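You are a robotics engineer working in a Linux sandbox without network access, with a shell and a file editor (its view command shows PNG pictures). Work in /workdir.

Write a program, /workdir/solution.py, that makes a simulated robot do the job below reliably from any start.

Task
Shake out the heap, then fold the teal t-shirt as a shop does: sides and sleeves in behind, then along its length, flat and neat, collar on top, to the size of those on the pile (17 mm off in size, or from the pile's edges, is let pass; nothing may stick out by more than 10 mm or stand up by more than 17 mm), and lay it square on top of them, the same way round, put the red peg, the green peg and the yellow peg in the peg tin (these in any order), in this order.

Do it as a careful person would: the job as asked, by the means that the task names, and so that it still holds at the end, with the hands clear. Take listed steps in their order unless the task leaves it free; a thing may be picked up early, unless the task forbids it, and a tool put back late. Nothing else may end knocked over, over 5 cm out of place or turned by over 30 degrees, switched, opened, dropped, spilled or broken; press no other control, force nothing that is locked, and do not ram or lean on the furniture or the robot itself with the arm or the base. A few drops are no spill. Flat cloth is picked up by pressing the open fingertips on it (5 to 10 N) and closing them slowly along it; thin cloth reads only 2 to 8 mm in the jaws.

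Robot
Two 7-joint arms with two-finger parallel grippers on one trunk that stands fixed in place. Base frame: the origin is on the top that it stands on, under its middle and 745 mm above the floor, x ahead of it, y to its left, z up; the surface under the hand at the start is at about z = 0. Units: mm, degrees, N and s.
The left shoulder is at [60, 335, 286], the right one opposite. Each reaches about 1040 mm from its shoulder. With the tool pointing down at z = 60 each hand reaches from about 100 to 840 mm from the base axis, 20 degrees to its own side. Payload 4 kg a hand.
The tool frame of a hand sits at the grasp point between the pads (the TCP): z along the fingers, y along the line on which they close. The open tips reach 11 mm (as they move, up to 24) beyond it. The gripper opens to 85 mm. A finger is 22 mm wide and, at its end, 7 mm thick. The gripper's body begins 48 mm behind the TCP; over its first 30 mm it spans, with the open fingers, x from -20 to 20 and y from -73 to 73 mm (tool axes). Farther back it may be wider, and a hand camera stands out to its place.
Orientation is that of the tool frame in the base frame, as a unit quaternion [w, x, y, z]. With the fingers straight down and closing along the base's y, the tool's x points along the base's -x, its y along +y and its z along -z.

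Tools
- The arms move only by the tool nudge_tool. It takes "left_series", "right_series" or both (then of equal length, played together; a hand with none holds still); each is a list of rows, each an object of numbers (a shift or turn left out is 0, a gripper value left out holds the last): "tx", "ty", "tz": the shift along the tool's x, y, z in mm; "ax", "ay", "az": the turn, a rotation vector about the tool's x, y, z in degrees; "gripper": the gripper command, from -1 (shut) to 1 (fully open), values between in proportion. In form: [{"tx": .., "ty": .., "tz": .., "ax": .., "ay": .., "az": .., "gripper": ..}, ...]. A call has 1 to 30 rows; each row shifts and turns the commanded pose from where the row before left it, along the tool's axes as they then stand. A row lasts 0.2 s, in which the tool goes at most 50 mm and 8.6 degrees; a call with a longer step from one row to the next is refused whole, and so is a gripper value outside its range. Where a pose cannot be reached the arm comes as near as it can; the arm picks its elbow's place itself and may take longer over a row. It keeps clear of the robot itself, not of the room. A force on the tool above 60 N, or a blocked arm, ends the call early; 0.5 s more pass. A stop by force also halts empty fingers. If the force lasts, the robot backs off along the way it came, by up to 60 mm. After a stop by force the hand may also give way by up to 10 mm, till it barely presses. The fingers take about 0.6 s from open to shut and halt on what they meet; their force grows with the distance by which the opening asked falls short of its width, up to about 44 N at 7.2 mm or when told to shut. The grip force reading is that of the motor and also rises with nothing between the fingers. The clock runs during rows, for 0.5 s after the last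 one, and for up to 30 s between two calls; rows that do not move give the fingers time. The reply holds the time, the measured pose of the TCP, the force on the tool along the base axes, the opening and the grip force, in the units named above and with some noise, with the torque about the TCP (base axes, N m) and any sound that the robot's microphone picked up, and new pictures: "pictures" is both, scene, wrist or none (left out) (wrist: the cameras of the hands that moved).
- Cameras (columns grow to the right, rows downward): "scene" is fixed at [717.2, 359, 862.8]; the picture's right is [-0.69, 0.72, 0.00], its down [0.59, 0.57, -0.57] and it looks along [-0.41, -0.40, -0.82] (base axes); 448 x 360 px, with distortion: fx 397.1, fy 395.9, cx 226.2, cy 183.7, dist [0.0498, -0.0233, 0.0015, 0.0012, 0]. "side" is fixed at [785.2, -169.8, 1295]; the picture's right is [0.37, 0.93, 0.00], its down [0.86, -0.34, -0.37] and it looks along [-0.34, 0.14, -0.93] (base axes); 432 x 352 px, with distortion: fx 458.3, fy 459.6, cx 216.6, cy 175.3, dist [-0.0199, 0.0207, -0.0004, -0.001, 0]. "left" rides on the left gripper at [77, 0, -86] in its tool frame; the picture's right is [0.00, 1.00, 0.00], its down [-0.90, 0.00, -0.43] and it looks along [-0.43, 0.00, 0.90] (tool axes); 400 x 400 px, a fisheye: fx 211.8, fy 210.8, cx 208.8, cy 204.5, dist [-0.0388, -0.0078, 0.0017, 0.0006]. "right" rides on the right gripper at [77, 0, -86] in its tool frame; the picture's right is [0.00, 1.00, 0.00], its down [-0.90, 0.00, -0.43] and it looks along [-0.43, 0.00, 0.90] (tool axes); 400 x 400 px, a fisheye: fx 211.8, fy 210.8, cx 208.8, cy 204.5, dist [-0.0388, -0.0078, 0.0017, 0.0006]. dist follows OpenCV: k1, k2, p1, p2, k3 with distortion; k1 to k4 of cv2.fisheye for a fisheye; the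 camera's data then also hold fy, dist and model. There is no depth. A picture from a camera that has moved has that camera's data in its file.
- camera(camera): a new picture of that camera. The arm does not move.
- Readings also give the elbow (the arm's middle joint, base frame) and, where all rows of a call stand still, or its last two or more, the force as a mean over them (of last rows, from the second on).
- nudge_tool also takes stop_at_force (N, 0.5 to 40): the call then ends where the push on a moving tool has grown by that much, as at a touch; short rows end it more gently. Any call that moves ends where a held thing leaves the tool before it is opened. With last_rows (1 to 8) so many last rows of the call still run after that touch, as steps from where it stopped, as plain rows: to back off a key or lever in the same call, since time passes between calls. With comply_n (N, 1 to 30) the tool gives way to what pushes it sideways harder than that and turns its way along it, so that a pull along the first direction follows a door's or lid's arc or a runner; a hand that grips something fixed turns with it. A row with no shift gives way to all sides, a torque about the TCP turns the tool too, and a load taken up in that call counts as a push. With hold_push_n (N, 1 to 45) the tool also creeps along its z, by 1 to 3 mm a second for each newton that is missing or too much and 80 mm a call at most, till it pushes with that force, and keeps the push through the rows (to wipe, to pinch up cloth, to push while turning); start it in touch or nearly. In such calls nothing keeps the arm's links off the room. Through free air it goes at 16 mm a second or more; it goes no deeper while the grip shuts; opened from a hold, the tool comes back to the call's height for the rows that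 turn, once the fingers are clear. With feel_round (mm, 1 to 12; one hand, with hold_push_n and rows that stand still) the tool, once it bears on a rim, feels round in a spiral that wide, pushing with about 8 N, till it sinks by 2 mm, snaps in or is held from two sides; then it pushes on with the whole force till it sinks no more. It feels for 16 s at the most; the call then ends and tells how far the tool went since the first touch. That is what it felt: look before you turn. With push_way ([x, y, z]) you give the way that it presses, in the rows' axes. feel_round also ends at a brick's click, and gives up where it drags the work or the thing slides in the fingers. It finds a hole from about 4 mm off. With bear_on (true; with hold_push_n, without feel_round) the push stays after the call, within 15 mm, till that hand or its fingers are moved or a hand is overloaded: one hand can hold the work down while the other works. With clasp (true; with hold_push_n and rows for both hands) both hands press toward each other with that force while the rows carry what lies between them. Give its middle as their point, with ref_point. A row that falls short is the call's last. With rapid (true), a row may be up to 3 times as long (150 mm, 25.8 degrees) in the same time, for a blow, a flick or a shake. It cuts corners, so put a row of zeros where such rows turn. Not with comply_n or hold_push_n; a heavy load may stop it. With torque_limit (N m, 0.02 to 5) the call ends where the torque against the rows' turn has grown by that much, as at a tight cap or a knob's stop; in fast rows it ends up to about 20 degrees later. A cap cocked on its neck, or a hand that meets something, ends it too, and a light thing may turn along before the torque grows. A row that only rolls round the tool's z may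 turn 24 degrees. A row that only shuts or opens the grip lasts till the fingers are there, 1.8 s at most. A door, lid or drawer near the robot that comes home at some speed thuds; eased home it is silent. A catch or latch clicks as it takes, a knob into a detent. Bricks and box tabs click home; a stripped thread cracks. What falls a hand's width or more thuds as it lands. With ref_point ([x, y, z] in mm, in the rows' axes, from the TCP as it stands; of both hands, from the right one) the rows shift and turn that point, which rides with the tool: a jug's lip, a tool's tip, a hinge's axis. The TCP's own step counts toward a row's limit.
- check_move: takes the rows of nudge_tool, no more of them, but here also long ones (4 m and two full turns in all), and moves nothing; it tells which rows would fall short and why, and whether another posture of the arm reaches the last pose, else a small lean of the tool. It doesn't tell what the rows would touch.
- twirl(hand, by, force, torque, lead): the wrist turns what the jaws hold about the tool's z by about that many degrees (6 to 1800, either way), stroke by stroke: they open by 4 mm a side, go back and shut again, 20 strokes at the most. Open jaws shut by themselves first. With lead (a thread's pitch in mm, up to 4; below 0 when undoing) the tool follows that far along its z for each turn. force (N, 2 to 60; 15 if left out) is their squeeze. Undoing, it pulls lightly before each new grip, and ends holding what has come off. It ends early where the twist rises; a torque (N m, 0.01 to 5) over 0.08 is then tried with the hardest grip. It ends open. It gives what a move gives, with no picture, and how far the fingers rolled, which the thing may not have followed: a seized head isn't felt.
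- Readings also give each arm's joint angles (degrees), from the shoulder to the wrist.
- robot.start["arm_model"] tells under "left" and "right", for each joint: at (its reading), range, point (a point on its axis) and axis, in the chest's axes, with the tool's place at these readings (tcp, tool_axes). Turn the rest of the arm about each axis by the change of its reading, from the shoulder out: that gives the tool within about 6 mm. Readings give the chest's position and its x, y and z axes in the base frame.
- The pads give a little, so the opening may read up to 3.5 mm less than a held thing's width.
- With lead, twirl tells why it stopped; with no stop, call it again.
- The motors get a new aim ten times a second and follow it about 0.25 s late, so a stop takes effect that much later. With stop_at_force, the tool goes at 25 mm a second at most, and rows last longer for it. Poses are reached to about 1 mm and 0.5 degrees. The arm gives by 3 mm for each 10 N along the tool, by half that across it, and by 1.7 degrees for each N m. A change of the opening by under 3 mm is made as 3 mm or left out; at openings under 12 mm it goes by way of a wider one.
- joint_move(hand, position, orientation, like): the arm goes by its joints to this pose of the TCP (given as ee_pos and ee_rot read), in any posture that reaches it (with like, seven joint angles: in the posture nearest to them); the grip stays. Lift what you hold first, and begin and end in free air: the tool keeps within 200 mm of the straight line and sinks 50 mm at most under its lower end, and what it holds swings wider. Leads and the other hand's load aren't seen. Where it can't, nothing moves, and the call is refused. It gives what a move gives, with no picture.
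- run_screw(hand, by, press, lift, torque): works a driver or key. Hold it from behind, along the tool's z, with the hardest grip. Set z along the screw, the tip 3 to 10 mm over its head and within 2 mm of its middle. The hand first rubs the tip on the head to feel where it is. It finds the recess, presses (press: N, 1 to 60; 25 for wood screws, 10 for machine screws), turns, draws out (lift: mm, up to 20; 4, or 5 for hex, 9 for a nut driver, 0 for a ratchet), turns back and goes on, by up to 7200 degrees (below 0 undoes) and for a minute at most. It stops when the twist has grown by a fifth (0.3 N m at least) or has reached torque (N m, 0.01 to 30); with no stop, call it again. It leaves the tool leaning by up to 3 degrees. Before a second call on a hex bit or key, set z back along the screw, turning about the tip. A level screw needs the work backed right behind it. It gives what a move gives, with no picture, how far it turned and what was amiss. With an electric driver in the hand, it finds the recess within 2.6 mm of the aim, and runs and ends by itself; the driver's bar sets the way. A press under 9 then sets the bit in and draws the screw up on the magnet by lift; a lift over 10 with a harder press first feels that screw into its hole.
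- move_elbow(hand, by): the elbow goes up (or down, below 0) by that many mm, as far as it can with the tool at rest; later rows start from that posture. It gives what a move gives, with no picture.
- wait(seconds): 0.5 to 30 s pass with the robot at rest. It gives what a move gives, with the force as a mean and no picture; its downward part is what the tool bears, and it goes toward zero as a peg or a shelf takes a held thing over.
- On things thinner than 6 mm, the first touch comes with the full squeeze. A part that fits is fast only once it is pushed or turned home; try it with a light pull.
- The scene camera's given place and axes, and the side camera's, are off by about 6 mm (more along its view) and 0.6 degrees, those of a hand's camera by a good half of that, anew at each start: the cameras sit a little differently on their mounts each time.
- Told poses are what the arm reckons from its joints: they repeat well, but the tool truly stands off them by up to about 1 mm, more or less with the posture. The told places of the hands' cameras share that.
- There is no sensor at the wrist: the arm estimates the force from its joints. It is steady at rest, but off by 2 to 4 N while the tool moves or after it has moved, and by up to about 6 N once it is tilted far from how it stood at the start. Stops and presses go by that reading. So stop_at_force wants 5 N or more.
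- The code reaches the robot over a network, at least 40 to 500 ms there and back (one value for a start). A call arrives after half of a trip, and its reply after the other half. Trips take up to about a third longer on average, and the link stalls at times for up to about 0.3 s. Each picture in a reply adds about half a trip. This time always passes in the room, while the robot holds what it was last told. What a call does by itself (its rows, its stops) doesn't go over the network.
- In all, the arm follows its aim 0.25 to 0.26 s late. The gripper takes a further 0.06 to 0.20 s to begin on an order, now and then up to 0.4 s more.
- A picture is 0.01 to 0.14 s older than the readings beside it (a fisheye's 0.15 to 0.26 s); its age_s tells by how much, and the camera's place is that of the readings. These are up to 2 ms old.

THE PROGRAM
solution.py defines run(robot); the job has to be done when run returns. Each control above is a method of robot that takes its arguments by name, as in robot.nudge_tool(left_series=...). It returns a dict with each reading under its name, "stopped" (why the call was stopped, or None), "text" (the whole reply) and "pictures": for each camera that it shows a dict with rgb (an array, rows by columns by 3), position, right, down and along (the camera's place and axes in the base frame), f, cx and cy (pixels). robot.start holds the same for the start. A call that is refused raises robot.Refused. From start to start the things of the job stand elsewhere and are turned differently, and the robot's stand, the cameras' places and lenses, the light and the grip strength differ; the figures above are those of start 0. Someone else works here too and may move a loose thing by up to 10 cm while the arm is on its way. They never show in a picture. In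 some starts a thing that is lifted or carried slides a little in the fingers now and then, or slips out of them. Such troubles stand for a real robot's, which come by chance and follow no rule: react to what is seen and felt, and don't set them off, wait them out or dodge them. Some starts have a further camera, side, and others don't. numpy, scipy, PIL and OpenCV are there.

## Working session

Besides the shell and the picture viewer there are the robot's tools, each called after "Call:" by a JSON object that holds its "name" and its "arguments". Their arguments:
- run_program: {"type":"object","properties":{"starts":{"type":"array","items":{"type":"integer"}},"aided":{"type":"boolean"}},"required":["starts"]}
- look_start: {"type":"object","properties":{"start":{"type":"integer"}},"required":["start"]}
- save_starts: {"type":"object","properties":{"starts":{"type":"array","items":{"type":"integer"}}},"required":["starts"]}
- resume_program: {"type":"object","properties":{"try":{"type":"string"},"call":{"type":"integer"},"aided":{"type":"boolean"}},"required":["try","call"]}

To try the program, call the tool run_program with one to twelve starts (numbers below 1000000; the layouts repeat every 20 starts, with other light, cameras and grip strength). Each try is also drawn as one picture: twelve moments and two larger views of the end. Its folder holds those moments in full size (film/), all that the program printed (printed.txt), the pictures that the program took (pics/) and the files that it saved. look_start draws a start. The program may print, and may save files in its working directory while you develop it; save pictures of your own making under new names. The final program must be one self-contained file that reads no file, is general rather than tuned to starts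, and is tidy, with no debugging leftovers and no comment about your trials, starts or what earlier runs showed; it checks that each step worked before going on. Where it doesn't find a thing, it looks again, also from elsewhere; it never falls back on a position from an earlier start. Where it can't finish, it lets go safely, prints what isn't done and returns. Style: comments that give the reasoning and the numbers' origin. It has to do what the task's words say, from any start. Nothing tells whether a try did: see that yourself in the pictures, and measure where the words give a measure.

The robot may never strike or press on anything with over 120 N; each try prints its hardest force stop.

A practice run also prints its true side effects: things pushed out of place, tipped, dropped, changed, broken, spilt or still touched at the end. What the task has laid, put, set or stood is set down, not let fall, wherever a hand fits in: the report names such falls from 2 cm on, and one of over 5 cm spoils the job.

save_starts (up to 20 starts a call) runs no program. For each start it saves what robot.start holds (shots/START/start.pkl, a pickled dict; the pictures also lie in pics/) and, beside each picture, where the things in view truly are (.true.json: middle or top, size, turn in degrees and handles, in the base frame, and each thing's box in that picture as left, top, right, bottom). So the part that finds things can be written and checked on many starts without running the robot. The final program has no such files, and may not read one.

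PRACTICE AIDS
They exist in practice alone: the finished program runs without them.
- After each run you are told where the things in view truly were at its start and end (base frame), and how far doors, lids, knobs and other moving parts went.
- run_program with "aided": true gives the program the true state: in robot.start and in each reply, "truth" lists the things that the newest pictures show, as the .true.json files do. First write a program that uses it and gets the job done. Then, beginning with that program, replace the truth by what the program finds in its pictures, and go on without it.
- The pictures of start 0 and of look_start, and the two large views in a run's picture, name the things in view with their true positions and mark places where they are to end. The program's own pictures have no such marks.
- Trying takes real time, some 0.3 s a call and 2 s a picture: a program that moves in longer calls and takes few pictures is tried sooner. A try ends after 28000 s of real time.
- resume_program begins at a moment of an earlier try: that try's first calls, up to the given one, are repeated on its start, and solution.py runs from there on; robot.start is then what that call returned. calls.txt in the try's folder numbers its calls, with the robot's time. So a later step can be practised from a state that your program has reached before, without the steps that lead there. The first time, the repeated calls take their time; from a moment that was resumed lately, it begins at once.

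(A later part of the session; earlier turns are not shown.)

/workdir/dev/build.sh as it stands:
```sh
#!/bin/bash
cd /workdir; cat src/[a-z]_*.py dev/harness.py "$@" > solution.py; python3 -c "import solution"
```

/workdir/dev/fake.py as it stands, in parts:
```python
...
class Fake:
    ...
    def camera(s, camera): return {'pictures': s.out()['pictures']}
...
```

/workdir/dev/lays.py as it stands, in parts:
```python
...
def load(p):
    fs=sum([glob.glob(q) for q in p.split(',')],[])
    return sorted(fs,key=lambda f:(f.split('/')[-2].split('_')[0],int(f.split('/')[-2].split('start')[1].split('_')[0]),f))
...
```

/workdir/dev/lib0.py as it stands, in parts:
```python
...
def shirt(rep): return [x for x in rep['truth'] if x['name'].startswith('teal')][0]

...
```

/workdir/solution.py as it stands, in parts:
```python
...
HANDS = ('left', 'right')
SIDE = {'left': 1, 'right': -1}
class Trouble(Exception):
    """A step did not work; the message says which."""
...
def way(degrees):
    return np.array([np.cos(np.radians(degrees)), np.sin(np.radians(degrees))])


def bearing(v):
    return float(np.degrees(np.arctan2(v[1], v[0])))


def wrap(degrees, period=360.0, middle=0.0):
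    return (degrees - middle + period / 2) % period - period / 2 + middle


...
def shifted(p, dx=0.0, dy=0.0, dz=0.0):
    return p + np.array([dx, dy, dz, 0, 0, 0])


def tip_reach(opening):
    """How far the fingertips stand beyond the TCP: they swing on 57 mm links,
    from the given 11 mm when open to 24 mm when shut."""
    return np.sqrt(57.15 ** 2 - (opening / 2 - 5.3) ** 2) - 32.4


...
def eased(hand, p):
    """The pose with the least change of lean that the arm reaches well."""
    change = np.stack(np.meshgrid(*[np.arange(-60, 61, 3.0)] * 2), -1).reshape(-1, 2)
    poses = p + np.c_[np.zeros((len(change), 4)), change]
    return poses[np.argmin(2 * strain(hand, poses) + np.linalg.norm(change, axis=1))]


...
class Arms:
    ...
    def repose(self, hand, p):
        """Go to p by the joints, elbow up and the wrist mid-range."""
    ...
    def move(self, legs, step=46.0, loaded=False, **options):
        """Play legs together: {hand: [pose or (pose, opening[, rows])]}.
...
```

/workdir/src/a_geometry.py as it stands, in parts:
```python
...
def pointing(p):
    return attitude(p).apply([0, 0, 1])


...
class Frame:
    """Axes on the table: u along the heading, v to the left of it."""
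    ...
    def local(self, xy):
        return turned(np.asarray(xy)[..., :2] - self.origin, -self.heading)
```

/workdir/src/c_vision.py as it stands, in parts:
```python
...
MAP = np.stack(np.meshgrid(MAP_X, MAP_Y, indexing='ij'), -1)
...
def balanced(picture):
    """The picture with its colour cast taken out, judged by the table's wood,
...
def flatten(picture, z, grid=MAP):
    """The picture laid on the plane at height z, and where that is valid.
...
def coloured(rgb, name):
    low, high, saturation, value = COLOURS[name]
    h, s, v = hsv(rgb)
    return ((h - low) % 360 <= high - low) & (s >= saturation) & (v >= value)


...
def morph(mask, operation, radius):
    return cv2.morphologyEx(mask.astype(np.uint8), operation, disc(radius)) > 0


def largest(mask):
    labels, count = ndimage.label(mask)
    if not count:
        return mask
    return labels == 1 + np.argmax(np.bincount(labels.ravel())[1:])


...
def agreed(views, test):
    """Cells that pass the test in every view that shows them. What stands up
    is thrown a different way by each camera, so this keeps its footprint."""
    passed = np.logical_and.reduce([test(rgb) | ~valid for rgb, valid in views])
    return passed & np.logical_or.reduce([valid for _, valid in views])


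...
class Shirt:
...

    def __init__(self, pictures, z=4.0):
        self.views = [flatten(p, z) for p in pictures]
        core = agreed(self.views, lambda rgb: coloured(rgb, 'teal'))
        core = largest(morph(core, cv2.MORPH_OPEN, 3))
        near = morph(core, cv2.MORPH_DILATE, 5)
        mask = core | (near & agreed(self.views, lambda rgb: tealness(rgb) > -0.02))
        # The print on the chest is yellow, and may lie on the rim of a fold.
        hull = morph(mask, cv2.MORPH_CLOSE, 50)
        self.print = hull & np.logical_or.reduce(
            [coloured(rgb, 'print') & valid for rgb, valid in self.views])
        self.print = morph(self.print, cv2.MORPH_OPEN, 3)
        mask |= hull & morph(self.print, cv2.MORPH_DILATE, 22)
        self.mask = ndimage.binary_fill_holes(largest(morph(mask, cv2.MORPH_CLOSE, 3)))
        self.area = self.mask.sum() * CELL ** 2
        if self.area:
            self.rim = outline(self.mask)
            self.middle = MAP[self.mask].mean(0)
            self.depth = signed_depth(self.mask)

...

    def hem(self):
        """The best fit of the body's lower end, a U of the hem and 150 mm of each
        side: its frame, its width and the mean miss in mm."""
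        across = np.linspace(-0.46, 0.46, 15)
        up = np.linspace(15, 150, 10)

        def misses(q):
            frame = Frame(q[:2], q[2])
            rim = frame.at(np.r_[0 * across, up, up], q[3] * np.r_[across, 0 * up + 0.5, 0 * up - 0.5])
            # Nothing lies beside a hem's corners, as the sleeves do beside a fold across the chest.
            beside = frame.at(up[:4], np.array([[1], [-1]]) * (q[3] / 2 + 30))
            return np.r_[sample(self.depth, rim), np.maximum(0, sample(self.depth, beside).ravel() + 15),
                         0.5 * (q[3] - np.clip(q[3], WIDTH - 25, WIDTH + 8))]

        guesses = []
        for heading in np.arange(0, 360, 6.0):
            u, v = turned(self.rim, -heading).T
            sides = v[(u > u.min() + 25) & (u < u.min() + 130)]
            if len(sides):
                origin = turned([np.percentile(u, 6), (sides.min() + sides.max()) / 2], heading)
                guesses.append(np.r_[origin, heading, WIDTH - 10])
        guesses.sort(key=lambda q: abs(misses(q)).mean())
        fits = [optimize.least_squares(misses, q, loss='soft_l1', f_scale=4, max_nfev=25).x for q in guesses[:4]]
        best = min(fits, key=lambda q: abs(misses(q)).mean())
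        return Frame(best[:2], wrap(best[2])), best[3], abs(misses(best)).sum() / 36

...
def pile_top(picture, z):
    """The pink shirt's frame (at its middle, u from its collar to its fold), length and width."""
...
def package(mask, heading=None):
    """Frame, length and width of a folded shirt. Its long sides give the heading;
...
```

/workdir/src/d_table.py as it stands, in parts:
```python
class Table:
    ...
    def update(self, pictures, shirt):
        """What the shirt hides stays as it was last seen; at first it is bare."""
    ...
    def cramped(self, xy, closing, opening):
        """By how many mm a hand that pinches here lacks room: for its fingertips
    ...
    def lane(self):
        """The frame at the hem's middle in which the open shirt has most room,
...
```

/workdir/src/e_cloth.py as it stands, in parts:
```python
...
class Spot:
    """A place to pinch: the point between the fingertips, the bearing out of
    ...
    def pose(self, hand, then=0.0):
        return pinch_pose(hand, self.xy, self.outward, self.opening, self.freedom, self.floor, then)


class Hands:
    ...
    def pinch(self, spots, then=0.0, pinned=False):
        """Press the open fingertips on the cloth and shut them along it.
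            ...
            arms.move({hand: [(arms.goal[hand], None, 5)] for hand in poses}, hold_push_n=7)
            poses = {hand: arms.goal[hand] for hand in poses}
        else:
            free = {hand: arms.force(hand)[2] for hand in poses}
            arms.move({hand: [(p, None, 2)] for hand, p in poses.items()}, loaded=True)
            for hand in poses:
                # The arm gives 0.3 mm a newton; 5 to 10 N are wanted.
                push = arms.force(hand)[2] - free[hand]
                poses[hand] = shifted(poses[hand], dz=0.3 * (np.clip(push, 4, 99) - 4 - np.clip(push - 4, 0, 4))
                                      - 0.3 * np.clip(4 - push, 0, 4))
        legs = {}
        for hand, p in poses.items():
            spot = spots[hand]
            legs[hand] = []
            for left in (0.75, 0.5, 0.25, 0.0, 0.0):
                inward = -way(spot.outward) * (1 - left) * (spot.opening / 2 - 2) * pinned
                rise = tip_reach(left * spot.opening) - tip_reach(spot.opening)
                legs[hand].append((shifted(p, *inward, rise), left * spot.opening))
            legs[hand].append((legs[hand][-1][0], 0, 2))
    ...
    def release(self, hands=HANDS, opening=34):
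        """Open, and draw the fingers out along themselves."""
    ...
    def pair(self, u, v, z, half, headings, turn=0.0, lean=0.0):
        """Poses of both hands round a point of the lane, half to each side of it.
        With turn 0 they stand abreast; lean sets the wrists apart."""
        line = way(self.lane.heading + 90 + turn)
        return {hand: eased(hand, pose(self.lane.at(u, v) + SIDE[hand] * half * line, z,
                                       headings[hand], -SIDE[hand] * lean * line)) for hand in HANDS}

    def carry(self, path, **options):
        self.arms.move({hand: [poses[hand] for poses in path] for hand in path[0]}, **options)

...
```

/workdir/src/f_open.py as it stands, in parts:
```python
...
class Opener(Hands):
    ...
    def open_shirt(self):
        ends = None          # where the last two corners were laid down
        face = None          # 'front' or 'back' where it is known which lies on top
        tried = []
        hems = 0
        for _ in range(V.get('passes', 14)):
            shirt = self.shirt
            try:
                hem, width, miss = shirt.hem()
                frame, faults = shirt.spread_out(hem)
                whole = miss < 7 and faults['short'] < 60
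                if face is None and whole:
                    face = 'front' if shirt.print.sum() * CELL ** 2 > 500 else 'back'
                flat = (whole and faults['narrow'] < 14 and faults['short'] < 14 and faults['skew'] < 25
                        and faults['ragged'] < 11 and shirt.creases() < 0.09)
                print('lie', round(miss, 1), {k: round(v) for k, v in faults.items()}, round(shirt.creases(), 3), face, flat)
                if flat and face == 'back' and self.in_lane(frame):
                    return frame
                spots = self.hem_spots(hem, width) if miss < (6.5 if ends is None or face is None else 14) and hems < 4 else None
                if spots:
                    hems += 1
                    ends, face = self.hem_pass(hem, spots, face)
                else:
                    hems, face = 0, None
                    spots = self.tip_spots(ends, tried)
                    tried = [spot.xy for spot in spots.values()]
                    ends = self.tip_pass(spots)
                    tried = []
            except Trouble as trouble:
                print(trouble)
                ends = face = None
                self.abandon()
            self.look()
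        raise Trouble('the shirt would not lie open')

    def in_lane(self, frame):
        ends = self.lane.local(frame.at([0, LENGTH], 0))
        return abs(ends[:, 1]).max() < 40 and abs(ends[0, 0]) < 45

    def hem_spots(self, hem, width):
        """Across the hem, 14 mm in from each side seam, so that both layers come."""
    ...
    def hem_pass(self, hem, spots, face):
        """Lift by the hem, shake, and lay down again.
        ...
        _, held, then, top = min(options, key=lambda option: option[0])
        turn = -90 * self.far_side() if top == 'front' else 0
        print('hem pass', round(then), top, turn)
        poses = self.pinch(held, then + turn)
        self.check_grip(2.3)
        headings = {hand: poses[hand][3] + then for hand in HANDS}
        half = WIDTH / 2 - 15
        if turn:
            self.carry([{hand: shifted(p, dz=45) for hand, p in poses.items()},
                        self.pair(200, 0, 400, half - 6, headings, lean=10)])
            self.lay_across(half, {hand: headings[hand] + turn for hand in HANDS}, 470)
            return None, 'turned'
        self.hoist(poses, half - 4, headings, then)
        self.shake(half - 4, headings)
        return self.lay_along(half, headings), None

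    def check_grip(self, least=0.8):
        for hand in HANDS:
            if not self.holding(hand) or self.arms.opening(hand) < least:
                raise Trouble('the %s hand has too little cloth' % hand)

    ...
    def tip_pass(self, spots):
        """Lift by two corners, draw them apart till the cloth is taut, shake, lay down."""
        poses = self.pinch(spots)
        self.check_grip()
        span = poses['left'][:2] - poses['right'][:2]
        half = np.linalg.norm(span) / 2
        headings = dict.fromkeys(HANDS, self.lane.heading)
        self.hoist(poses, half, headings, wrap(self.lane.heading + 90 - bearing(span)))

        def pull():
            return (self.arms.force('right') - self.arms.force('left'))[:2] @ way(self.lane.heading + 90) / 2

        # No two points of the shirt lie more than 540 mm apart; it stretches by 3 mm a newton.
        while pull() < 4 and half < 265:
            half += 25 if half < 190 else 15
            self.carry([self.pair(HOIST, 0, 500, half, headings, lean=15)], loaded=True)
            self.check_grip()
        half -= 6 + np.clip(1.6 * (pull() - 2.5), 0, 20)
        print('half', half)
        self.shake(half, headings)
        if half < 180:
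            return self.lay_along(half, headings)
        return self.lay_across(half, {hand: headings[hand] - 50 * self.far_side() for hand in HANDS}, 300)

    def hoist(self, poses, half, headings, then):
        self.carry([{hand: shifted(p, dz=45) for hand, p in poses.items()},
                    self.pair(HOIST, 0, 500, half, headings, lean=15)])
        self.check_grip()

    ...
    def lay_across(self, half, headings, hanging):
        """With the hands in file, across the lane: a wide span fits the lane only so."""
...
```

```bash
cd /workdir && python3 - <<'E'
s=open('/workdir/src/e_cloth.py').read()
s=s.replace('''                poses[hand] = shifted(poses[hand], dz=0.3 * (np.clip(push, 4, 99) - 4 - np.clip(push - 4, 0, 4))
                                      - 0.3 * np.clip(4 - push, 0, 4))
''','''                poses[hand] = shifted(poses[hand], dz=0.3 * (max(push, 0) - np.clip(push, 4, 8)))
''')
open('/workdir/src/e_cloth.py','w').write(s)
s=open('/workdir/src/f_open.py').read()
s=s.replace('''        tried = []
        hems = 0
''','''        expected = None      # where the hem was laid, if the rest is bunched behind it
        tried = []
        hems = 0
''')
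s=s.replace("hem, width, miss = shirt.hem()\n","hem, width, miss = shirt.hem(expected)\n")
s=s.replace('''                spots = self.hem_spots(hem, width) if miss < (6.5 if ends is None or face is None else 14) and hems < 4 else None
                if spots:
                    hems += 1
                    ends, face = self.hem_pass(hem, spots, face)
''','''                spots = self.hem_spots(hem, width) if miss < (14 if expected else 6.5) and hems < 5 else None
                expected = None
                if spots:
                    hems += 1
                    ends, expected = self.hem_pass(hem, spots, face)
                    face = 'back' if expected else None
''')
s=s.replace('''            self.lay_across(half, {hand: headings[hand] + turn for hand in HANDS}, 470)
            return None, 'turned'
''','''            ends = self.lay_across(half, {hand: headings[hand] + turn for hand in HANDS}, 470)
            return ends, Frame(np.mean(ends, 0), self.lane.heading - turn)
''')
s=s.replace('''            self.carry([{hand: shifted(p, dz=45) for hand, p in poses.items()},
                        self.pair(200, 0, 400, half - 6, headings, lean=10)])
''','''            self.hoist(poses, half - 4, headings, then)
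''')
s=s.replace("ends = face = None\n","ends = face = expected = None\n")
s=s.replace("self.hoist(poses, half - 4, headings, then)","self.hoist(poses, half - 4, headings)").replace("self.hoist(poses, half, headings, wrap(self.lane.heading + 90 - bearing(span)))","self.hoist(poses, half, headings)").replace("def hoist(self, poses, half, headings, then)","def hoist(self, poses, half, headings)")
open('/workdir/src/f_open.py','w').write(s)
s=open('/workdir/src/c_vision.py').read()
s=s.replace("def hem(self):","def hem(self, expected=None):")
s=s.replace('''        guesses.sort(key''','''        if expected:
            guesses = [np.r_[expected.origin, expected.heading, WIDTH - 10]]
        guesses.sort(key''')
open('/workdir/src/c_vision.py','w').write(s)
E
cat > src/g_fold.py <<'E'


# ------------------------------------------------------------------ folding

PILE_TOP = 51.0


class Folder(Opener):

    def find_pile(self):
        """From straight above, where the pile's sides do not show."""
        pink = largest(agreed([flatten(p, PILE_TOP) for p in self.pictures], lambda rgb: coloured(rgb, 'pink')))
        found = pile_top(self.view_from_above(MAP[pink].mean(0)), PILE_TOP) if pink.any() else None
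        if found is None:
            raise Trouble('the pile was not found')
        self.pile, self.length, self.width = found

    def view_from_above(self, xy, z=340):
        now = self.arms.goal['right']
        legs = [shifted(now, dz=max(0, 200 - now[2])), (eased('right', pose(xy - [60, 0], z)), 85)]
        return balanced(self.arms.move({'right': legs}, pictures='wrist')['pictures']['right'])

    def turn_over(self, grips, across, radii, ends, height, lean):
        """Carry the pinched edge over its fold.

        across is the way from the edge to the fold and on, radii the cloth
        between each hand and the fold, ends how far each hand travels.
        """
        path = []
        for angle in np.arange(22.5, 181, 22.5):
            share = (1 - way(angle)[0]) / 2
            poses = {}
            for hand, p in grips.items():
                tip = p[:3] + tip_reach(0) * pointing(p)
                r = radii[hand]
                # Under the circle round the fold, so that the cloth never pulls.
                rise = min(0.9 * r * way(angle)[1], 0.8 * r * (1 - abs(way(angle)[0])) + 30 * way(angle)[1])
                tip += np.r_[across * ends[hand] * share, rise + height * share ** 0.5]
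                q = pose(tip, 0, p[3], p[4:] - across * lean * angle / 180)
                q[:3] = tip - tip_reach(0) * pointing(q)
                q = eased(hand, q)
                q[:3] = tip - tip_reach(0) * pointing(q)
                poses[hand] = q
            path.append(poses)
        self.carry(path, step=30)
        self.check_grip()

    def fold_side(self, frame, side, line):
        """Fold one side over so that its fold lies line mm from the middle."""
        out = way(frame.heading + 90 * side)

        def candidates(places):
            for u, extra in places:
                edge = self.shirt.edge(frame.at(u, 0), out)
                for bite in (9, 15, 21):
                    spot = Spot(frame.at(u, side * (edge - bite)), bearing(out))
                    yield 20 * self.table.cramped(spot.xy, spot.outward, 40) + bite + extra - 0.3 * edge, spot

        near = min(candidates([(22, 0), (34, 6), (50, 20)]), key=lambda c: c[0])[1]
        if V.get('hem_along'):
            edge = self.shirt.edge(frame.at(22, 0), out)
            start = frame.at(60, side * (edge - 14))
            near = Spot(start - (self.shirt.edge(start, -way(frame.heading), 90) - 9) * way(frame.heading), frame.heading + 180)
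        far = min(candidates([(u, 0.15 * abs(u - V.get('sleeve', 325))) for u in range(280, 371, 10)]), key=lambda c: c[0])[1]
        held = min((dict(zip(order, (near, far))) for order in (HANDS, HANDS[::-1])),
                   key=lambda held: sum(spot.pose(hand)[1] for hand, spot in held.items())
                   + 10 * (held[HANDS[side < 0]] is near))
        pinned = V.get('pinned', True)
        grips = self.pinch(held, pinned=pinned)
        self.check_grip()
        radii, ends = {}, {}
        for hand, spot in held.items():
            now = side * frame.local(grips[hand][:2] + tip_reach(0) * pointing(grips[hand])[:2])[1]
            was = side * frame.local(spot.xy)[1] - (0 if spot is near and V.get('hem_along') else spot.opening / 2)
            radii[hand] = was - line
            ends[hand] = now - (line - radii[hand] + V.get('loop', 8))
        print('side', side, line, radii, ends)
        self.turn_over(grips, -out, radii, ends, V.get('height', 18), V.get('lean', 40))
        self.release(opening=30)

    def strip_edges(self, frame, side, places=(30, 90, 150, 210, 270, 330, 375)):
        return np.array([self.shirt.edge(frame.at(u, 0), way(frame.heading + 90 * side)) for u in places])

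    def fold_sides(self, frame):
        half = self.width / 2 - 2
        first = V.get('first', -1)
        self.fold_side(frame, first, half)
        self.look(z=6)
        print('edges', self.strip_edges(frame, 1).round(), self.strip_edges(frame, -1).round())
        done = np.median(self.strip_edges(frame, first))
        self.fold_side(frame, -first, np.clip(2 * half - done, half - 15, half + 15))
        self.look(z=8)
        print('edges', self.strip_edges(frame, 1).round(), self.strip_edges(frame, -1).round())

    def end_spots(self, frame, end, opening, bite, floor, v=70):
        """The two corners at one end of the strip or the folded shirt."""
        out = end * way(frame.heading)
        spots = {}
        for hand in HANDS:
            start = frame.at(0, SIDE[hand] * v)
            spots[hand] = Spot(start + (self.shirt.edge(start, out) - bite) * out, bearing(out), opening, floor=floor)
        return spots

    def fold_length(self, frame):
        frame, length, width = package(self.shirt.mask, frame.heading)
        print('strip', frame.origin, frame.heading, length, width)
        end = 1 if V['final'] == 'F1' else -1
        spots = self.end_spots(frame, end, 46 if end > 0 else 40, 14 if end > 0 else 9, 1.5, 72)
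        grips = self.pinch(spots, pinned=V.get('pinned', True))
        self.check_grip()
        loop = V.get('loop2', 16)
        line = length / 2 - self.length + (loop if end > 0 else 0)
        radii, ends = {}, {}
        for hand, spot in spots.items():
            now = end * frame.local(grips[hand][:2] + tip_reach(0) * pointing(grips[hand])[:2])[0]
            was = end * frame.local(spot.xy)[0] - spot.opening / 2
            radii[hand] = was - end * line
            ends[hand] = now - (end * line - radii[hand] + (0 if end > 0 else loop))
        print('length', line, radii, ends)
        self.turn_over(grips, -end * way(frame.heading), radii, ends, 22, V.get('lean2', 15))
        self.release(opening=30)
        self.look(z=15)
        return frame.heading

    def transfer(self, heading):
        frame, length, width = package(self.shirt.mask, heading)
        print('package', frame.origin, frame.heading, length, width)
        final = V['final']
        end = -1 if final == 'F2' else 1
        opening = V.get('wide', 56) if final != 'F3' else 68
        bite = opening / 2 - 12
        spots = self.end_spots(frame, end, opening, bite, 3, V.get('v', 68))
        grips = self.pinch(spots, self.pile.heading - frame.heading)
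        self.check_grip()
        half = np.linalg.norm(grips['left'][:2] - grips['right'][:2]) / 2
        toward = -1 if final == 'F3' else 1

        def over(place, u, z, lean=0):
            turn = place.heading - frame.heading
            poses = {}
            for hand in HANDS:
                tip = np.r_[place.at(u, SIDE[hand] * half), z]
                q = pose(tip, z, grips[hand][3] + turn, lean * way(place.heading) - SIDE[hand] * 6 * way(place.heading + 90))
                q[:3] = tip - tip_reach(0) * pointing(q)
                q = eased(hand, q)
                q[:3] = tip - tip_reach(0) * pointing(q)
                poses[hand] = q
            return poses

        hang = length - bite - opening / 2 + 8
        start = end * (length / 2 - bite)
        last = toward * (self.length / 2 - bite - opening / 2 + V.get('drag', 5))
        first = -toward * (self.length / 2 + 0)
        lean = {'F1': 0, 'F2': -30, 'F3': 15}[final]
        self.carry([over(frame, start - end * 25, 50), over(frame, start - end * hang * 0.8, hang + 5),
                    over(frame, start - end * hang * 0.8, hang + PILE_TOP + 45),
                    over(self.pile, first, hang + PILE_TOP + 45)], step=35)
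        self.check_grip()
        self.carry([over(self.pile, first, hang + PILE_TOP - 5),
                    over(self.pile, first + toward * 45, hang + PILE_TOP - 25),
                    over(self.pile, last - toward * 25, PILE_TOP + 35, lean),
                    over(self.pile, last, PILE_TOP + 12, lean)], step=25)
        self.check_grip()
        self.release(opening=40)
E
cat > dev/harness.py <<'E'

# ======== dev harness
import os, sys, time, pickle, traceback
def START(): return int(os.getcwd().split('start')[-1].split('_')[0])
V = {}
class Spy:
    def __init__(s, robot):
        s.r = robot; s.start = robot.start; s.Refused = robot.Refused; s.t0 = time.time(); s.n = 0; s.truth = {}; s.clock = 0
        s.take(robot.start)
    def take(s, rep):
        for x in rep.get('truth', []) or []:
            if 'centre' in x: s.truth[x['name']] = x
    def __getattr__(s, name):
        f = getattr(s.r, name)
        def g(**kw):
            if s.clock > V.get('limit', 9999): raise SystemError('sim time limit')
            rep = f(**kw); s.n += 1; s.take(rep)
            if 'clock' in rep:
                s.clock = rep['clock']
                n = max([len(v) for k, v in kw.items() if k.endswith('series')] + [0])
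                fr = sys._getframe(1)
                while fr.f_code.co_name in ('move', 'carry'): fr = fr.f_back
                print(f"   #{s.n} {time.time()-s.t0:.0f}/{rep['clock']:.1f} {fr.f_code.co_name} n{n} " + ' '.join(
                    f"{h[0].upper()}{np.round(rep[h+'_ee_pos']).astype(int).tolist()} w{rep[h+'_gripper_width']} f{np.round(rep[h+'_wrist_force']).astype(int).tolist()} j{np.round(rep[h+'_joint angles'])[[2,5,6]].astype(int).tolist()} e{round(rep[h+'_elbow'][2])}".replace(', ', ',') for h in HANDS)
                    + (' STOP ' + str(rep['stopped']) if rep['stopped'] else '')
                    + ''.join(' |' + l for l in rep['text'].split('\n') if not l.startswith(('clock', 'left_', 'right_', 'chest', 'left joints', 'right joints', 'truth')))[:300])
            return rep
        return g
SPY = None
_snaps = [0]
def keep(tag, pictures, **more):
    _snaps[0] += 1
    t = SPY.truth.get('teal t-shirt')
    print('SNAP', _snaps[0], tag, t and str({k: (np.array(v).astype(int).tolist() if k != 'lies_open' else v) for k, v in t.items() if k in ('top_z', 'own_corners', 'corners', 'lies_open', 'neck')}).replace(', ', ','))
    pickle.dump(dict(tag=tag, pictures=list(pictures), truth=dict(SPY.truth), call=SPY.n, **more), open(f'snap_{_snaps[0]:03d}_{tag}.pkl', 'wb'))
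_last = ['start']
def traced(cls, *names):
    for name in names:
        def make(f, name):
            def g(self, *a, **k):
                _last[0] = name; return f(self, *a, **k)
            return g
        setattr(cls, name, make(getattr(cls, name), name))
def snapping(cls):
    look = cls.look
    def g(self, y=None, z=4.0):
        out = look(self, y, z)
        more = {}
        if V.get('scene') and _last[0].startswith('fold'): more = {'scene': self.robot.camera(camera='scene')['pictures']['scene']}
        keep(_last[0].replace('_', ''), [self.arms.read['pictures'][h] for h in HANDS], yc=self.lane.at(211, 0)[1] if y is None else y, more=more, lane=self.lane and (self.lane.origin, self.lane.heading), z=z)
        return out
    cls.look = g
def harness(main):
    def run(robot):
        global SPY
        out = sys.stdout; sys.stdout = open('log.txt', 'w', buffering=1)
        np.set_printoptions(legacy='1.25', precision=1, suppress=True)
        SPY = Spy(robot); err = None
        try: main(SPY)
        except Exception: traceback.print_exc(file=sys.stdout); err = traceback.format_exc()[-200:]
        sys.stdout = out
        print('real', round(time.time() - SPY.t0), err or '')
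    return run
E
cat > src/h_job.py <<'E'


class Job(Folder):

    def survey(self):
        """Bring both cameras over the heap, and choose the lane."""
        pictures = [balanced(p) for p in self.robot.start['pictures'].values()]
        teal = [flatten(p, 30) for p in pictures]
        votes = sum((coloured(rgb, 'teal') & valid).astype(int) for rgb, valid in teal)
        heap = largest(morph(votes >= min(2, votes.max()), cv2.MORPH_OPEN, 6))
        y = np.clip(MAP[heap].mean(0)[1], -250, 250) if votes.any() and heap.any() else 0.0
        apart = {hand: pose([400, y + SIDE[hand] * 210], 380, self.arms.goal[hand][3]) for hand in HANDS}
        self.carry([apart])
        for hand in HANDS:
            self.arms.repose(hand, pose(apart[hand], 380))
        self.look(y)
        self.lane = self.table.lane()
        print('lane', self.lane.origin, self.lane.heading)
E
cat > dev/e4.py <<'E'

traced(Job, 'tip_pass', 'hem_pass', 'abandon', 'fold_side', 'fold_length', 'transfer')
snapping(Job)
def oblique(J, xy, tag):
    A = J.arms
    A.move({'right': [shifted(A.goal['right'], dz=60), (eased('right', pose(xy + [40, -170], 170, -90, (0, 25))), 85)]}, pictures='wrist')
    keep(tag, [A.read['pictures']['right']])
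def main(robot):
    S = START(); V.update(dict(scene=1, limit=420, passes=9), **VARIANTS[S]); print(V)
    J = Job(robot); J.survey(); J.find_pile(); print('pile', J.pile.origin, J.pile.heading, J.length, J.width)
    frame = J.open_shirt()
    J.fold_sides(frame)
    heading = J.fold_length(frame)
    J.transfer(heading)
    J.arms.move({'left': [shifted(J.arms.goal['left'], dz=100), pose([420, J.pile.origin[1] + 330], 330)]})
    p = J.view_from_above(J.pile.origin)
    keep('pile', [p], more={c: robot.camera(camera=c)['pictures'][c] for c in ('scene',)})
    oblique(J, J.pile.origin, 'oblique')
VARIANTS = {
 0: dict(final='F1'), 1: dict(final='F2', push=1), 2: dict(final='F3', hem_along=1), 3: dict(final='F1', push=1, hem_along=1),
 4: dict(final='F2', pinned=False), 5: dict(final='F3', push=1, lean=20), 6: dict(final='F1', lean=55, height=24, sleeve=360),
 7: dict(final='F2', hem_along=1, lean=25), 8: dict(final='F3', push=1), 9: dict(final='F1', push=1, pinned=False, wide=70),
 12: dict(final='F1', lean=20, height=12), 14: dict(final='F2', sleeve=360, wide=70)}
run = harness(main)
E
dev/build.sh dev/e4.py && cat > /tmp/fk1.py <<'E'
import sys,os,pickle,glob
sys.path[:0]=['/workdir','/workdir/dev']
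from fake import Fake
import solution as S
start=int(sys.argv[1]); seq=sys.argv[2].split(',')
os.makedirs(f'/tmp/fk/x_start{start}',exist_ok=True); os.chdir(f'/tmp/fk/x_start{start}')
L=lambda n: pickle.load(open(glob.glob(f'/workdir/runs/004_start{n.split(":")[0]}/snap_0{n.split(":")[1]}*')[0],'rb'))['pictures']
F=Fake(start); it=iter(seq); cur=[None]; nt=F.nudge_tool
def nudge(**kw):
    if kw.get('pictures')=='wrist':
        n=next(it,seq[-1]); p=L(n); F.pics=dict(F.start['pictures'],left=p[0],right=p[-1])
    return nt(**kw)
F.nudge_tool=nudge
S.run(F)
E
python3 /tmp/fk1.py 4 4:01,4:02,4:04,8:08,4:06; grep -v '^SNAP' /tmp/fk/x_start4/log.txt | cut -c1-200 | sed 's/ f\[[^]]*\] j\[[^]]*\] e[0-9]*//g' | tail -90
```

```text
real 7 , line 1157, in main
    frame = J.open_shirt()
  File "/workdir/solution.py", line 743, in open_shirt
    raise Trouble('the shirt would not lie open')
solution.Trouble: the shirt would not lie open

   #39 2/74.5 pinch n7 L[246,-85,24] w3.5 R[570,-89,24] w3.5 |
   #40 2/77.6 hoist n13 L[427,190,500] w3.5 R[442,-88,500] w3.5 |
   #41 2/79.3 shake n6 L[427,190,500] w3.5 R[442,-88,500] w3.5 |
   #42 2/84.0 lay_along n21 L[283,183,30] w3.5 R[297,-96,30] w3.5 |
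   #43 2/85.5 release n5 L[283,183,120] w34.0 R[297,-96,120] w34.0 |
   #44 2/88.6 look n13 L[390,188,400] w85.0 R[390,-82,400] w85.0 |
lie 1.4 {'narrow': -1, 'short': -2, 'skew': 8, 'ragged': 6} 0.033 back True
   #45 3/92.1 pinch n15 L[626,39,37] w40.0 R[242,-82,37] w40.0 |
   #46 3/93.0 pinch n2 L[626,39,23] w40.0 R[242,-82,23] w40.0 |
   #47 3/94.9 pinch n7 L[626,39,24] w3.5 R[242,-82,24] w3.5 |
   #48 3/98.0 hoist n13 L[424,252,500] w3.5 R[445,-150,500] w3.5 |
   #49 3/98.7 tip_pass n1 L[423,267,500] w3.5 R[446,-165,500] w3.5 |
   #50 3/99.4 tip_pass n1 L[423,282,500] w3.5 R[447,-180,500] w3.5 |
   #51 3/100.1 tip_pass n1 L[422,297,500] w3.5 R[448,-195,500] w3.5 |
   #52 3/100.8 tip_pass n1 L[421,312,500] w3.5 R[448,-210,500] w3.5 |
   #53 3/101.5 tip_pass n1 L[420,327,500] w3.5 R[449,-225,500] w3.5 |
half 270.6431662306923
   #54 3/103.2 shake n6 L[421,321,500] w3.5 R[449,-219,500] w3.5 |
   #55 3/108.3 lay_across n23 L[661,198,34] w3.5 R[214,175,34] w3.5 |
   #56 3/109.8 release n5 L[661,198,124] w34.0 R[214,175,124] w34.0 |
   #57 3/112.3 look n10 L[390,188,400] w85.0 R[390,-82,400] w85.0 |
lie 1.4 {'narrow': -1, 'short': -2, 'skew': 8, 'ragged': 6} 0.033 back True
   #58 4/114.8 pinch n10 L[489,242,37] w40.0 R[242,-82,37] w40.0 |
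   #59 4/115.7 pinch n2 L[489,242,23] w40.0 R[242,-82,23] w40.0 |
   #60 4/117.6 pinch n7 L[489,242,24] w3.5 R[242,-82,24] w3.5 |
   #61 4/120.5 hoist n12 L[424,254,500] w3.5 R[445,-153,500] w3.5 |
   #62 4/121.2 tip_pass n1 L[423,269,500] w3.5 R[446,-168,500] w3.5 |
   #63 4/121.9 tip_pass n1 L[423,284,500] w3.5 R[447,-183,500] w3.5 |
   #64 4/122.6 tip_pass n1 L[422,299,500] w3.5 R[448,-198,500] w3.5 |
   #65 4/123.3 tip_pass n1 L[421,314,500] w3.5 R[449,-213,500] w3.5 |
   #66 4/124.0 tip_pass n1 L[420,329,500] w3.5 R[449,-228,500] w3.5 |
half 272.8011641033105
   #67 4/125.7 shake n6 L[420,323,500] w3.5 R[449,-222,500] w3.5 |
   #68 4/130.8 lay_across n23 L[661,198,34] w3.5 R[214,175,34] w3.5 |
   #69 4/132.3 release n5 L[661,198,124] w34.0 R[214,175,124] w34.0 |
   #70 4/134.8 look n10 L[390,188,400] w85.0 R[390,-82,400] w85.0 |
lie 1.4 {'narrow': -1, 'short': -2, 'skew': 8, 'ragged': 6} 0.033 back True
   #71 5/137.3 pinch n10 L[489,242,37] w40.0 R[242,-82,37] w40.0 |
   #72 5/138.2 pinch n2 L[489,242,23] w40.0 R[242,-82,23] w40.0 |
   #73 5/140.1 pinch n7 L[489,242,24] w3.5 R[242,-82,24] w3.5 |
   #74 5/143.0 hoist n12 L[424,254,500] w3.5 R[445,-153,500] w3.5 |
   #75 5/143.7 tip_pass n1 L[423,269,500] w3.5 R[446,-168,500] w3.5 |
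   #76 5/144.4 tip_pass n1 L[423,284,500] w3.5 R[447,-183,500] w3.5 |
   #77 5/145.1 tip_pass n1 L[422,299,500] w3.5 R[448,-198,500] w3.5 |
   #78 5/145.8 tip_pass n1 L[421,314,500] w3.5 R[449,-213,500] w3.5 |
   #79 5/146.5 tip_pass n1 L[420,329,500] w3.5 R[449,-228,500] w3.5 |
half 272.8011641033105
   #80 5/148.2 shake n6 L[420,323,500] w3.5 R[449,-222,500] w3.5 |
   #81 5/153.3 lay_across n23 L[661,198,34] w3.5 R[214,175,34] w3.5 |
   #82 5/154.8 release n5 L[661,198,124] w34.0 R[214,175,124] w34.0 |
   #83 5/157.3 look n10 L[390,188,400] w85.0 R[390,-82,400] w85.0 |
lie 1.4 {'narrow': -1, 'short': -2, 'skew': 8, 'ragged': 6} 0.033 back True
   #84 6/159.8 pinch n10 L[489,242,37] w40.0 R[242,-82,37] w40.0 |
   #85 6/160.7 pinch n2 L[489,242,23] w40.0 R[242,-82,23] w40.0 |
   #86 6/162.6 pinch n7 L[489,242,24] w3.5 R[242,-82,24] w3.5 |
   #87 6/165.5 hoist n12 L[424,254,500] w3.5 R[445,-153,500] w3.5 |
   #88 6/166.2 tip_pass n1 L[423,269,500] w3.5 R[446,-168,500] w3.5 |
   #89 6/166.9 tip_pass n1 L[423,284,500] w3.5 R[447,-183,500] w3.5 |
   #90 6/167.6 tip_pass n1 L[422,299,500] w3.5 R[448,-198,500] w3.5 |
   #91 6/168.3 tip_pass n1 L[421,314,500] w3.5 R[449,-213,500] w3.5 |
   #92 6/169.0 tip_pass n1 L[420,329,500] w3.5 R[449,-228,500] w3.5 |
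half 272.8011641033105
   #93 6/170.7 shake n6 L[420,323,500] w3.5 R[449,-222,500] w3.5 |
   #94 6/175.8 lay_across n23 L[661,198,34] w3.5 R[214,175,34] w3.5 |
   #95 6/177.3 release n5 L[661,198,124] w34.0 R[214,175,124] w34.0 |
   #96 6/179.8 look n10 L[390,188,400] w85.0 R[390,-82,400] w85.0 |
lie 1.4 {'narrow': -1, 'short': -2, 'skew': 8, 'ragged': 6} 0.033 back True
   #97 7/182.3 pinch n10 L[489,242,37] w40.0 R[242,-82,37] w40.0 |
   #98 7/183.2 pinch n2 L[489,242,23] w40.0 R[242,-82,23] w40.0 |
   #99 7/185.1 pinch n7 L[489,242,24] w3.5 R[242,-82,24] w3.5 |
   #100 7/188.0 hoist n12 L[424,254,500] w3.5 R[445,-153,500] w3.5 |
   #101 7/188.7 tip_pass n1 L[423,269,500] w3.5 R[446,-168,500] w3.5 |
   #102 7/189.4 tip_pass n1 L[423,284,500] w3.5 R[447,-183,500] w3.5 |
   #103 7/190.1 tip_pass n1 L[422,299,500] w3.5 R[448,-198,500] w3.5 |
   #104 7/190.8 tip_pass n1 L[421,314,500] w3.5 R[449,-213,500] w3.5 |
   #105 7/191.5 tip_pass n1 L[420,329,500] w3.5 R[449,-228,500] w3.5 |
half 272.8011641033105
   #106 7/193.2 shake n6 L[420,323,500] w3.5 R[449,-222,500] w3.5 |
   #107 7/198.3 lay_across n23 L[661,198,34] w3.5 R[214,175,34] w3.5 |
   #108 7/199.8 release n5 L[661,198,124] w34.0 R[214,175,124] w34.0 |
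   #109 7/202.3 look n10 L[390,188,400] w85.0 R[390,-82,400] w85.0 |
Traceback (most recent call last):
  File "/workdir/solution.py", line 1142, in run
    try: main(SPY)
         ~~~~^^^^^
  File "/workdir/solution.py", line 1157, in main
    frame = J.open_shirt()
  File "/workdir/solution.py", line 743, in open_shirt
    raise Trouble('the shirt would not lie open')
solution.Trouble: the shirt would not lie open
```

```bash
cd /workdir && sed -i 's/return abs(ends\[:, 1\]).max() < 40 and abs(ends\[0, 0\]) < 45/return abs(ends[:, 1]).max() < 50 and abs(ends[0, 0]) < 55/' src/f_open.py && dev/build.sh dev/e4.py && for s in 4 3 2; do python3 /tmp/fk1.py $s 4:01,4:02,4:04,8:08,4:06,4:06; done;  grep -v '^SNAP' /tmp/fk/x_start4/log.txt | cut -c1-200 | sed 's/ f\[[^]]*\] j\[[^]]*\] e[0-9]*//g' | tail -75
```

```text
real 4 
real 4 
real 4 
   #13 1/15.7 tip_pass n1 L[424,259,500] w3.5 R[446,-157,500] w3.5 |
   #14 1/16.4 tip_pass n1 L[423,274,500] w3.5 R[446,-172,500] w3.5 |
   #15 1/17.1 tip_pass n1 L[422,289,500] w3.5 R[447,-187,500] w3.5 |
   #16 1/17.8 tip_pass n1 L[422,304,500] w3.5 R[448,-202,500] w3.5 |
   #17 1/18.5 tip_pass n1 L[421,319,500] w3.5 R[449,-217,500] w3.5 |
half 262.41090956161077
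   #18 1/20.2 shake n6 L[421,313,500] w3.5 R[448,-211,500] w3.5 |
   #19 1/25.3 lay_across n23 L[661,198,34] w3.5 R[214,175,34] w3.5 |
   #20 1/26.8 release n5 L[661,198,124] w34.0 R[214,175,124] w34.0 |
   #21 1/29.3 look n10 L[390,188,400] w85.0 R[390,-82,400] w85.0 |
lie 1.1 {'narrow': 1, 'short': 145, 'skew': 17, 'ragged': 25} 0.15 None False
hem pass -1 None 0
   #22 1/32.8 pinch n15 L[413,146,37] w40.0 R[431,-122,37] w40.0 |
   #23 1/33.7 pinch n2 L[413,146,23] w40.0 R[431,-122,23] w40.0 |
   #24 1/35.6 pinch n7 L[413,146,24] w3.5 R[431,-122,24] w3.5 |
   #25 1/38.3 hoist n11 L[427,190,500] w3.5 R[442,-88,500] w3.5 |
   #26 1/40.0 shake n6 L[427,190,500] w3.5 R[442,-88,500] w3.5 |
   #27 1/44.7 lay_along n21 L[283,183,30] w3.5 R[297,-96,30] w3.5 |
   #28 1/46.2 release n5 L[283,183,120] w34.0 R[297,-96,120] w34.0 |
   #29 2/49.3 look n13 L[390,188,400] w85.0 R[390,-82,400] w85.0 |
lie 1.2 {'narrow': -3, 'short': 1, 'skew': 2, 'ragged': 7} 0.058 front True
hem pass 1 front -90
   #30 2/53.0 pinch n16 L[181,90,37] w40.0 R[177,-185,40] w40.0 |
   #31 2/53.9 pinch n2 L[181,90,23] w40.0 R[177,-185,26] w40.0 |
   #32 2/55.8 pinch n7 L[181,90,24] w3.5 R[177,-185,26] w3.5 |
   #33 2/58.9 hoist n13 L[427,190,500] w3.5 R[442,-88,500] w3.5 |
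   #34 2/64.8 lay_across n27 L[570,-47,34] w3.5 R[300,-61,34] w3.5 |
   #35 2/66.3 release n5 L[570,-47,124] w34.0 R[300,-61,124] w34.0 |
   #36 2/68.8 look n10 L[390,188,400] w85.0 R[390,-82,400] w85.0 |
lie 8.0 {'narrow': -93, 'short': 74, 'skew': 93, 'ragged': 24} 0.033 back False
hem pass -86 back 0
   #37 2/71.7 pinch n12 L[246,-85,37] w40.0 R[570,-89,37] w40.0 |
   #38 2/72.6 pinch n2 L[246,-85,23] w40.0 R[570,-89,23] w40.0 |
   #39 2/74.5 pinch n7 L[246,-85,24] w3.5 R[570,-89,24] w3.5 |
   #40 2/77.6 hoist n13 L[427,190,500] w3.5 R[442,-88,500] w3.5 |
   #41 2/79.3 shake n6 L[427,190,500] w3.5 R[442,-88,500] w3.5 |
   #42 2/84.0 lay_along n21 L[283,183,30] w3.5 R[297,-96,30] w3.5 |
   #43 2/85.5 release n5 L[283,183,120] w34.0 R[297,-96,120] w34.0 |
   #44 2/88.6 look n13 L[390,188,400] w85.0 R[390,-82,400] w85.0 |
lie 1.4 {'narrow': -1, 'short': -2, 'skew': 8, 'ragged': 6} 0.033 back True
   #45 3/91.5 pinch n12 L[245,-86,37] w40.0 R[544,-103,37] w40.0 |
   #46 3/92.4 pinch n2 L[245,-86,23] w40.0 R[544,-103,23] w40.0 |
   #47 3/94.3 pinch n7 L[245,-86,24] w3.5 R[544,-103,24] w3.5 |
side -1 79.58120981119868 {'left': 53.46740659810308, 'right': 84.8114711914182} {'left': 118.93481319620616, 'right': 181.6229423828364}
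   #48 3/97.6 turn_over n14 L[245,45,38] w3.5 R[531,89,39] w3.5 |
   #49 3/99.1 release n5 L[255,68,120] w30.000000000000004 R[523,110,122] w30.000000000000004 |
   #50 3/101.4 look n9 L[390,188,400] w85.0 R[390,-82,400] w85.0 |
edges [158. 157. 156. 156. 184. 181. 156.] [159. 157. 156. 158. 198. 188. 157.]
   #52 3/104.3 pinch n12 L[527,255,37] w40.0 R[232,202,37] w40.0 |
   #53 3/105.2 pinch n2 L[527,255,23] w40.0 R[232,202,23] w40.0 |
   #54 3/107.1 pinch n7 L[527,255,24] w3.5 R[232,202,24] w3.5 |
side 1 64.58120981119868 {'right': 51.10579290724996, 'left': 89.66928913928271} {'right': 114.21158581449993, 'left': 191.33857827856542}
   #55 3/110.4 turn_over n14 L[537,48,36] w3.5 R[238,73,36] w3.5 |
   #56 3/111.9 release n5 L[538,19,116] w30.000000000000004 R[239,44,116] w30.000000000000004 |
   #57 3/114.2 look n9 L[390,188,400] w85.0 R[390,-82,400] w85.0 |
edges [156. 157. 156. 154. 182. 180. 154.] [158. 155. 156. 157. 198. 186. 155.]
strip [426.7  71.4] 0.7982830062092319 423.9006359779226 332.56790052790575
   #59 3/117.9 pinch n16 L[224,139,39] w40.0 R[228,-3,38] w40.0 |
   #60 3/118.8 pinch n2 L[224,139,25] w40.0 R[228,-3,24] w40.0 |
   #61 3/120.7 pinch n7 L[224,139,26] w3.5 R[228,-3,25] w3.5 |
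length -6.241778648904102 {'left': 175.47376897234608, 'right': 173.47981395620988} {'left': 354.94753794469216, 'right': 350.95962791241976}
   #62 3/125.0 turn_over n19 L[585,144,47] w3.5 R[585,2,46] w3.5 |
   #63 3/126.5 release n5 L[597,140,135] w30.000000000000004 R[597,2,134] w30.000000000000004 |
   #64 3/129.8 look n14 L[390,188,400] w85.0 R[390,-82,400] w85.0 |
package [426.6  72.5] 0.7357426437494041 416.017235422451 323.6942204384192
   #66 4/133.5 pinch n16 L[235,137,38] w56.0 R[239,2,37] w56.0 |
   #67 4/134.4 pinch n2 L[235,137,24] w56.0 R[239,2,23] w56.0 |
   #68 4/136.3 pinch n7 L[235,137,27] w3.5 R[239,2,26] w3.5 |
   #69 4/142.8 transfer n30 L[293,-161,499] w3.5 R[270,-304,500] w3.5 |
   #70 4/143.7 transfer n2 L[252,-213,499] w3.5 R[225,-355,500] w3.5 |
   #71 4/148.2 transfer n20 L[437,-246,86] w3.5 R[418,-389,84] w3.5 |
   #72 4/149.7 release n5 L[451,-236,172] w40.0 R[439,-397,168] w40.0 |
   #73 4/153.2 main n15 L[420,25,330] w40.0 R[439,-397,168] w40.0 |
   #74 4/156.3 view_from_above n13 L[420,25,330] w40.0 R[289,-305,340] w85.0 |
   #76 4/159.8 oblique n15 L[420,25,330] w40.0 R[389,-475,170] w85.0 |
```

```bash
cd /workdir && sed -i "s/    frame = J.open_shirt()/    J.pile.heading = wrap(J.pile.heading, 180)\n    frame = J.open_shirt()/" dev/e4.py && dev/build.sh dev/e4.py && python3 /tmp/fk1.py 4 4:01,4:02,4:04,8:08,4:06,4:06
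```

```text
real 4 
```

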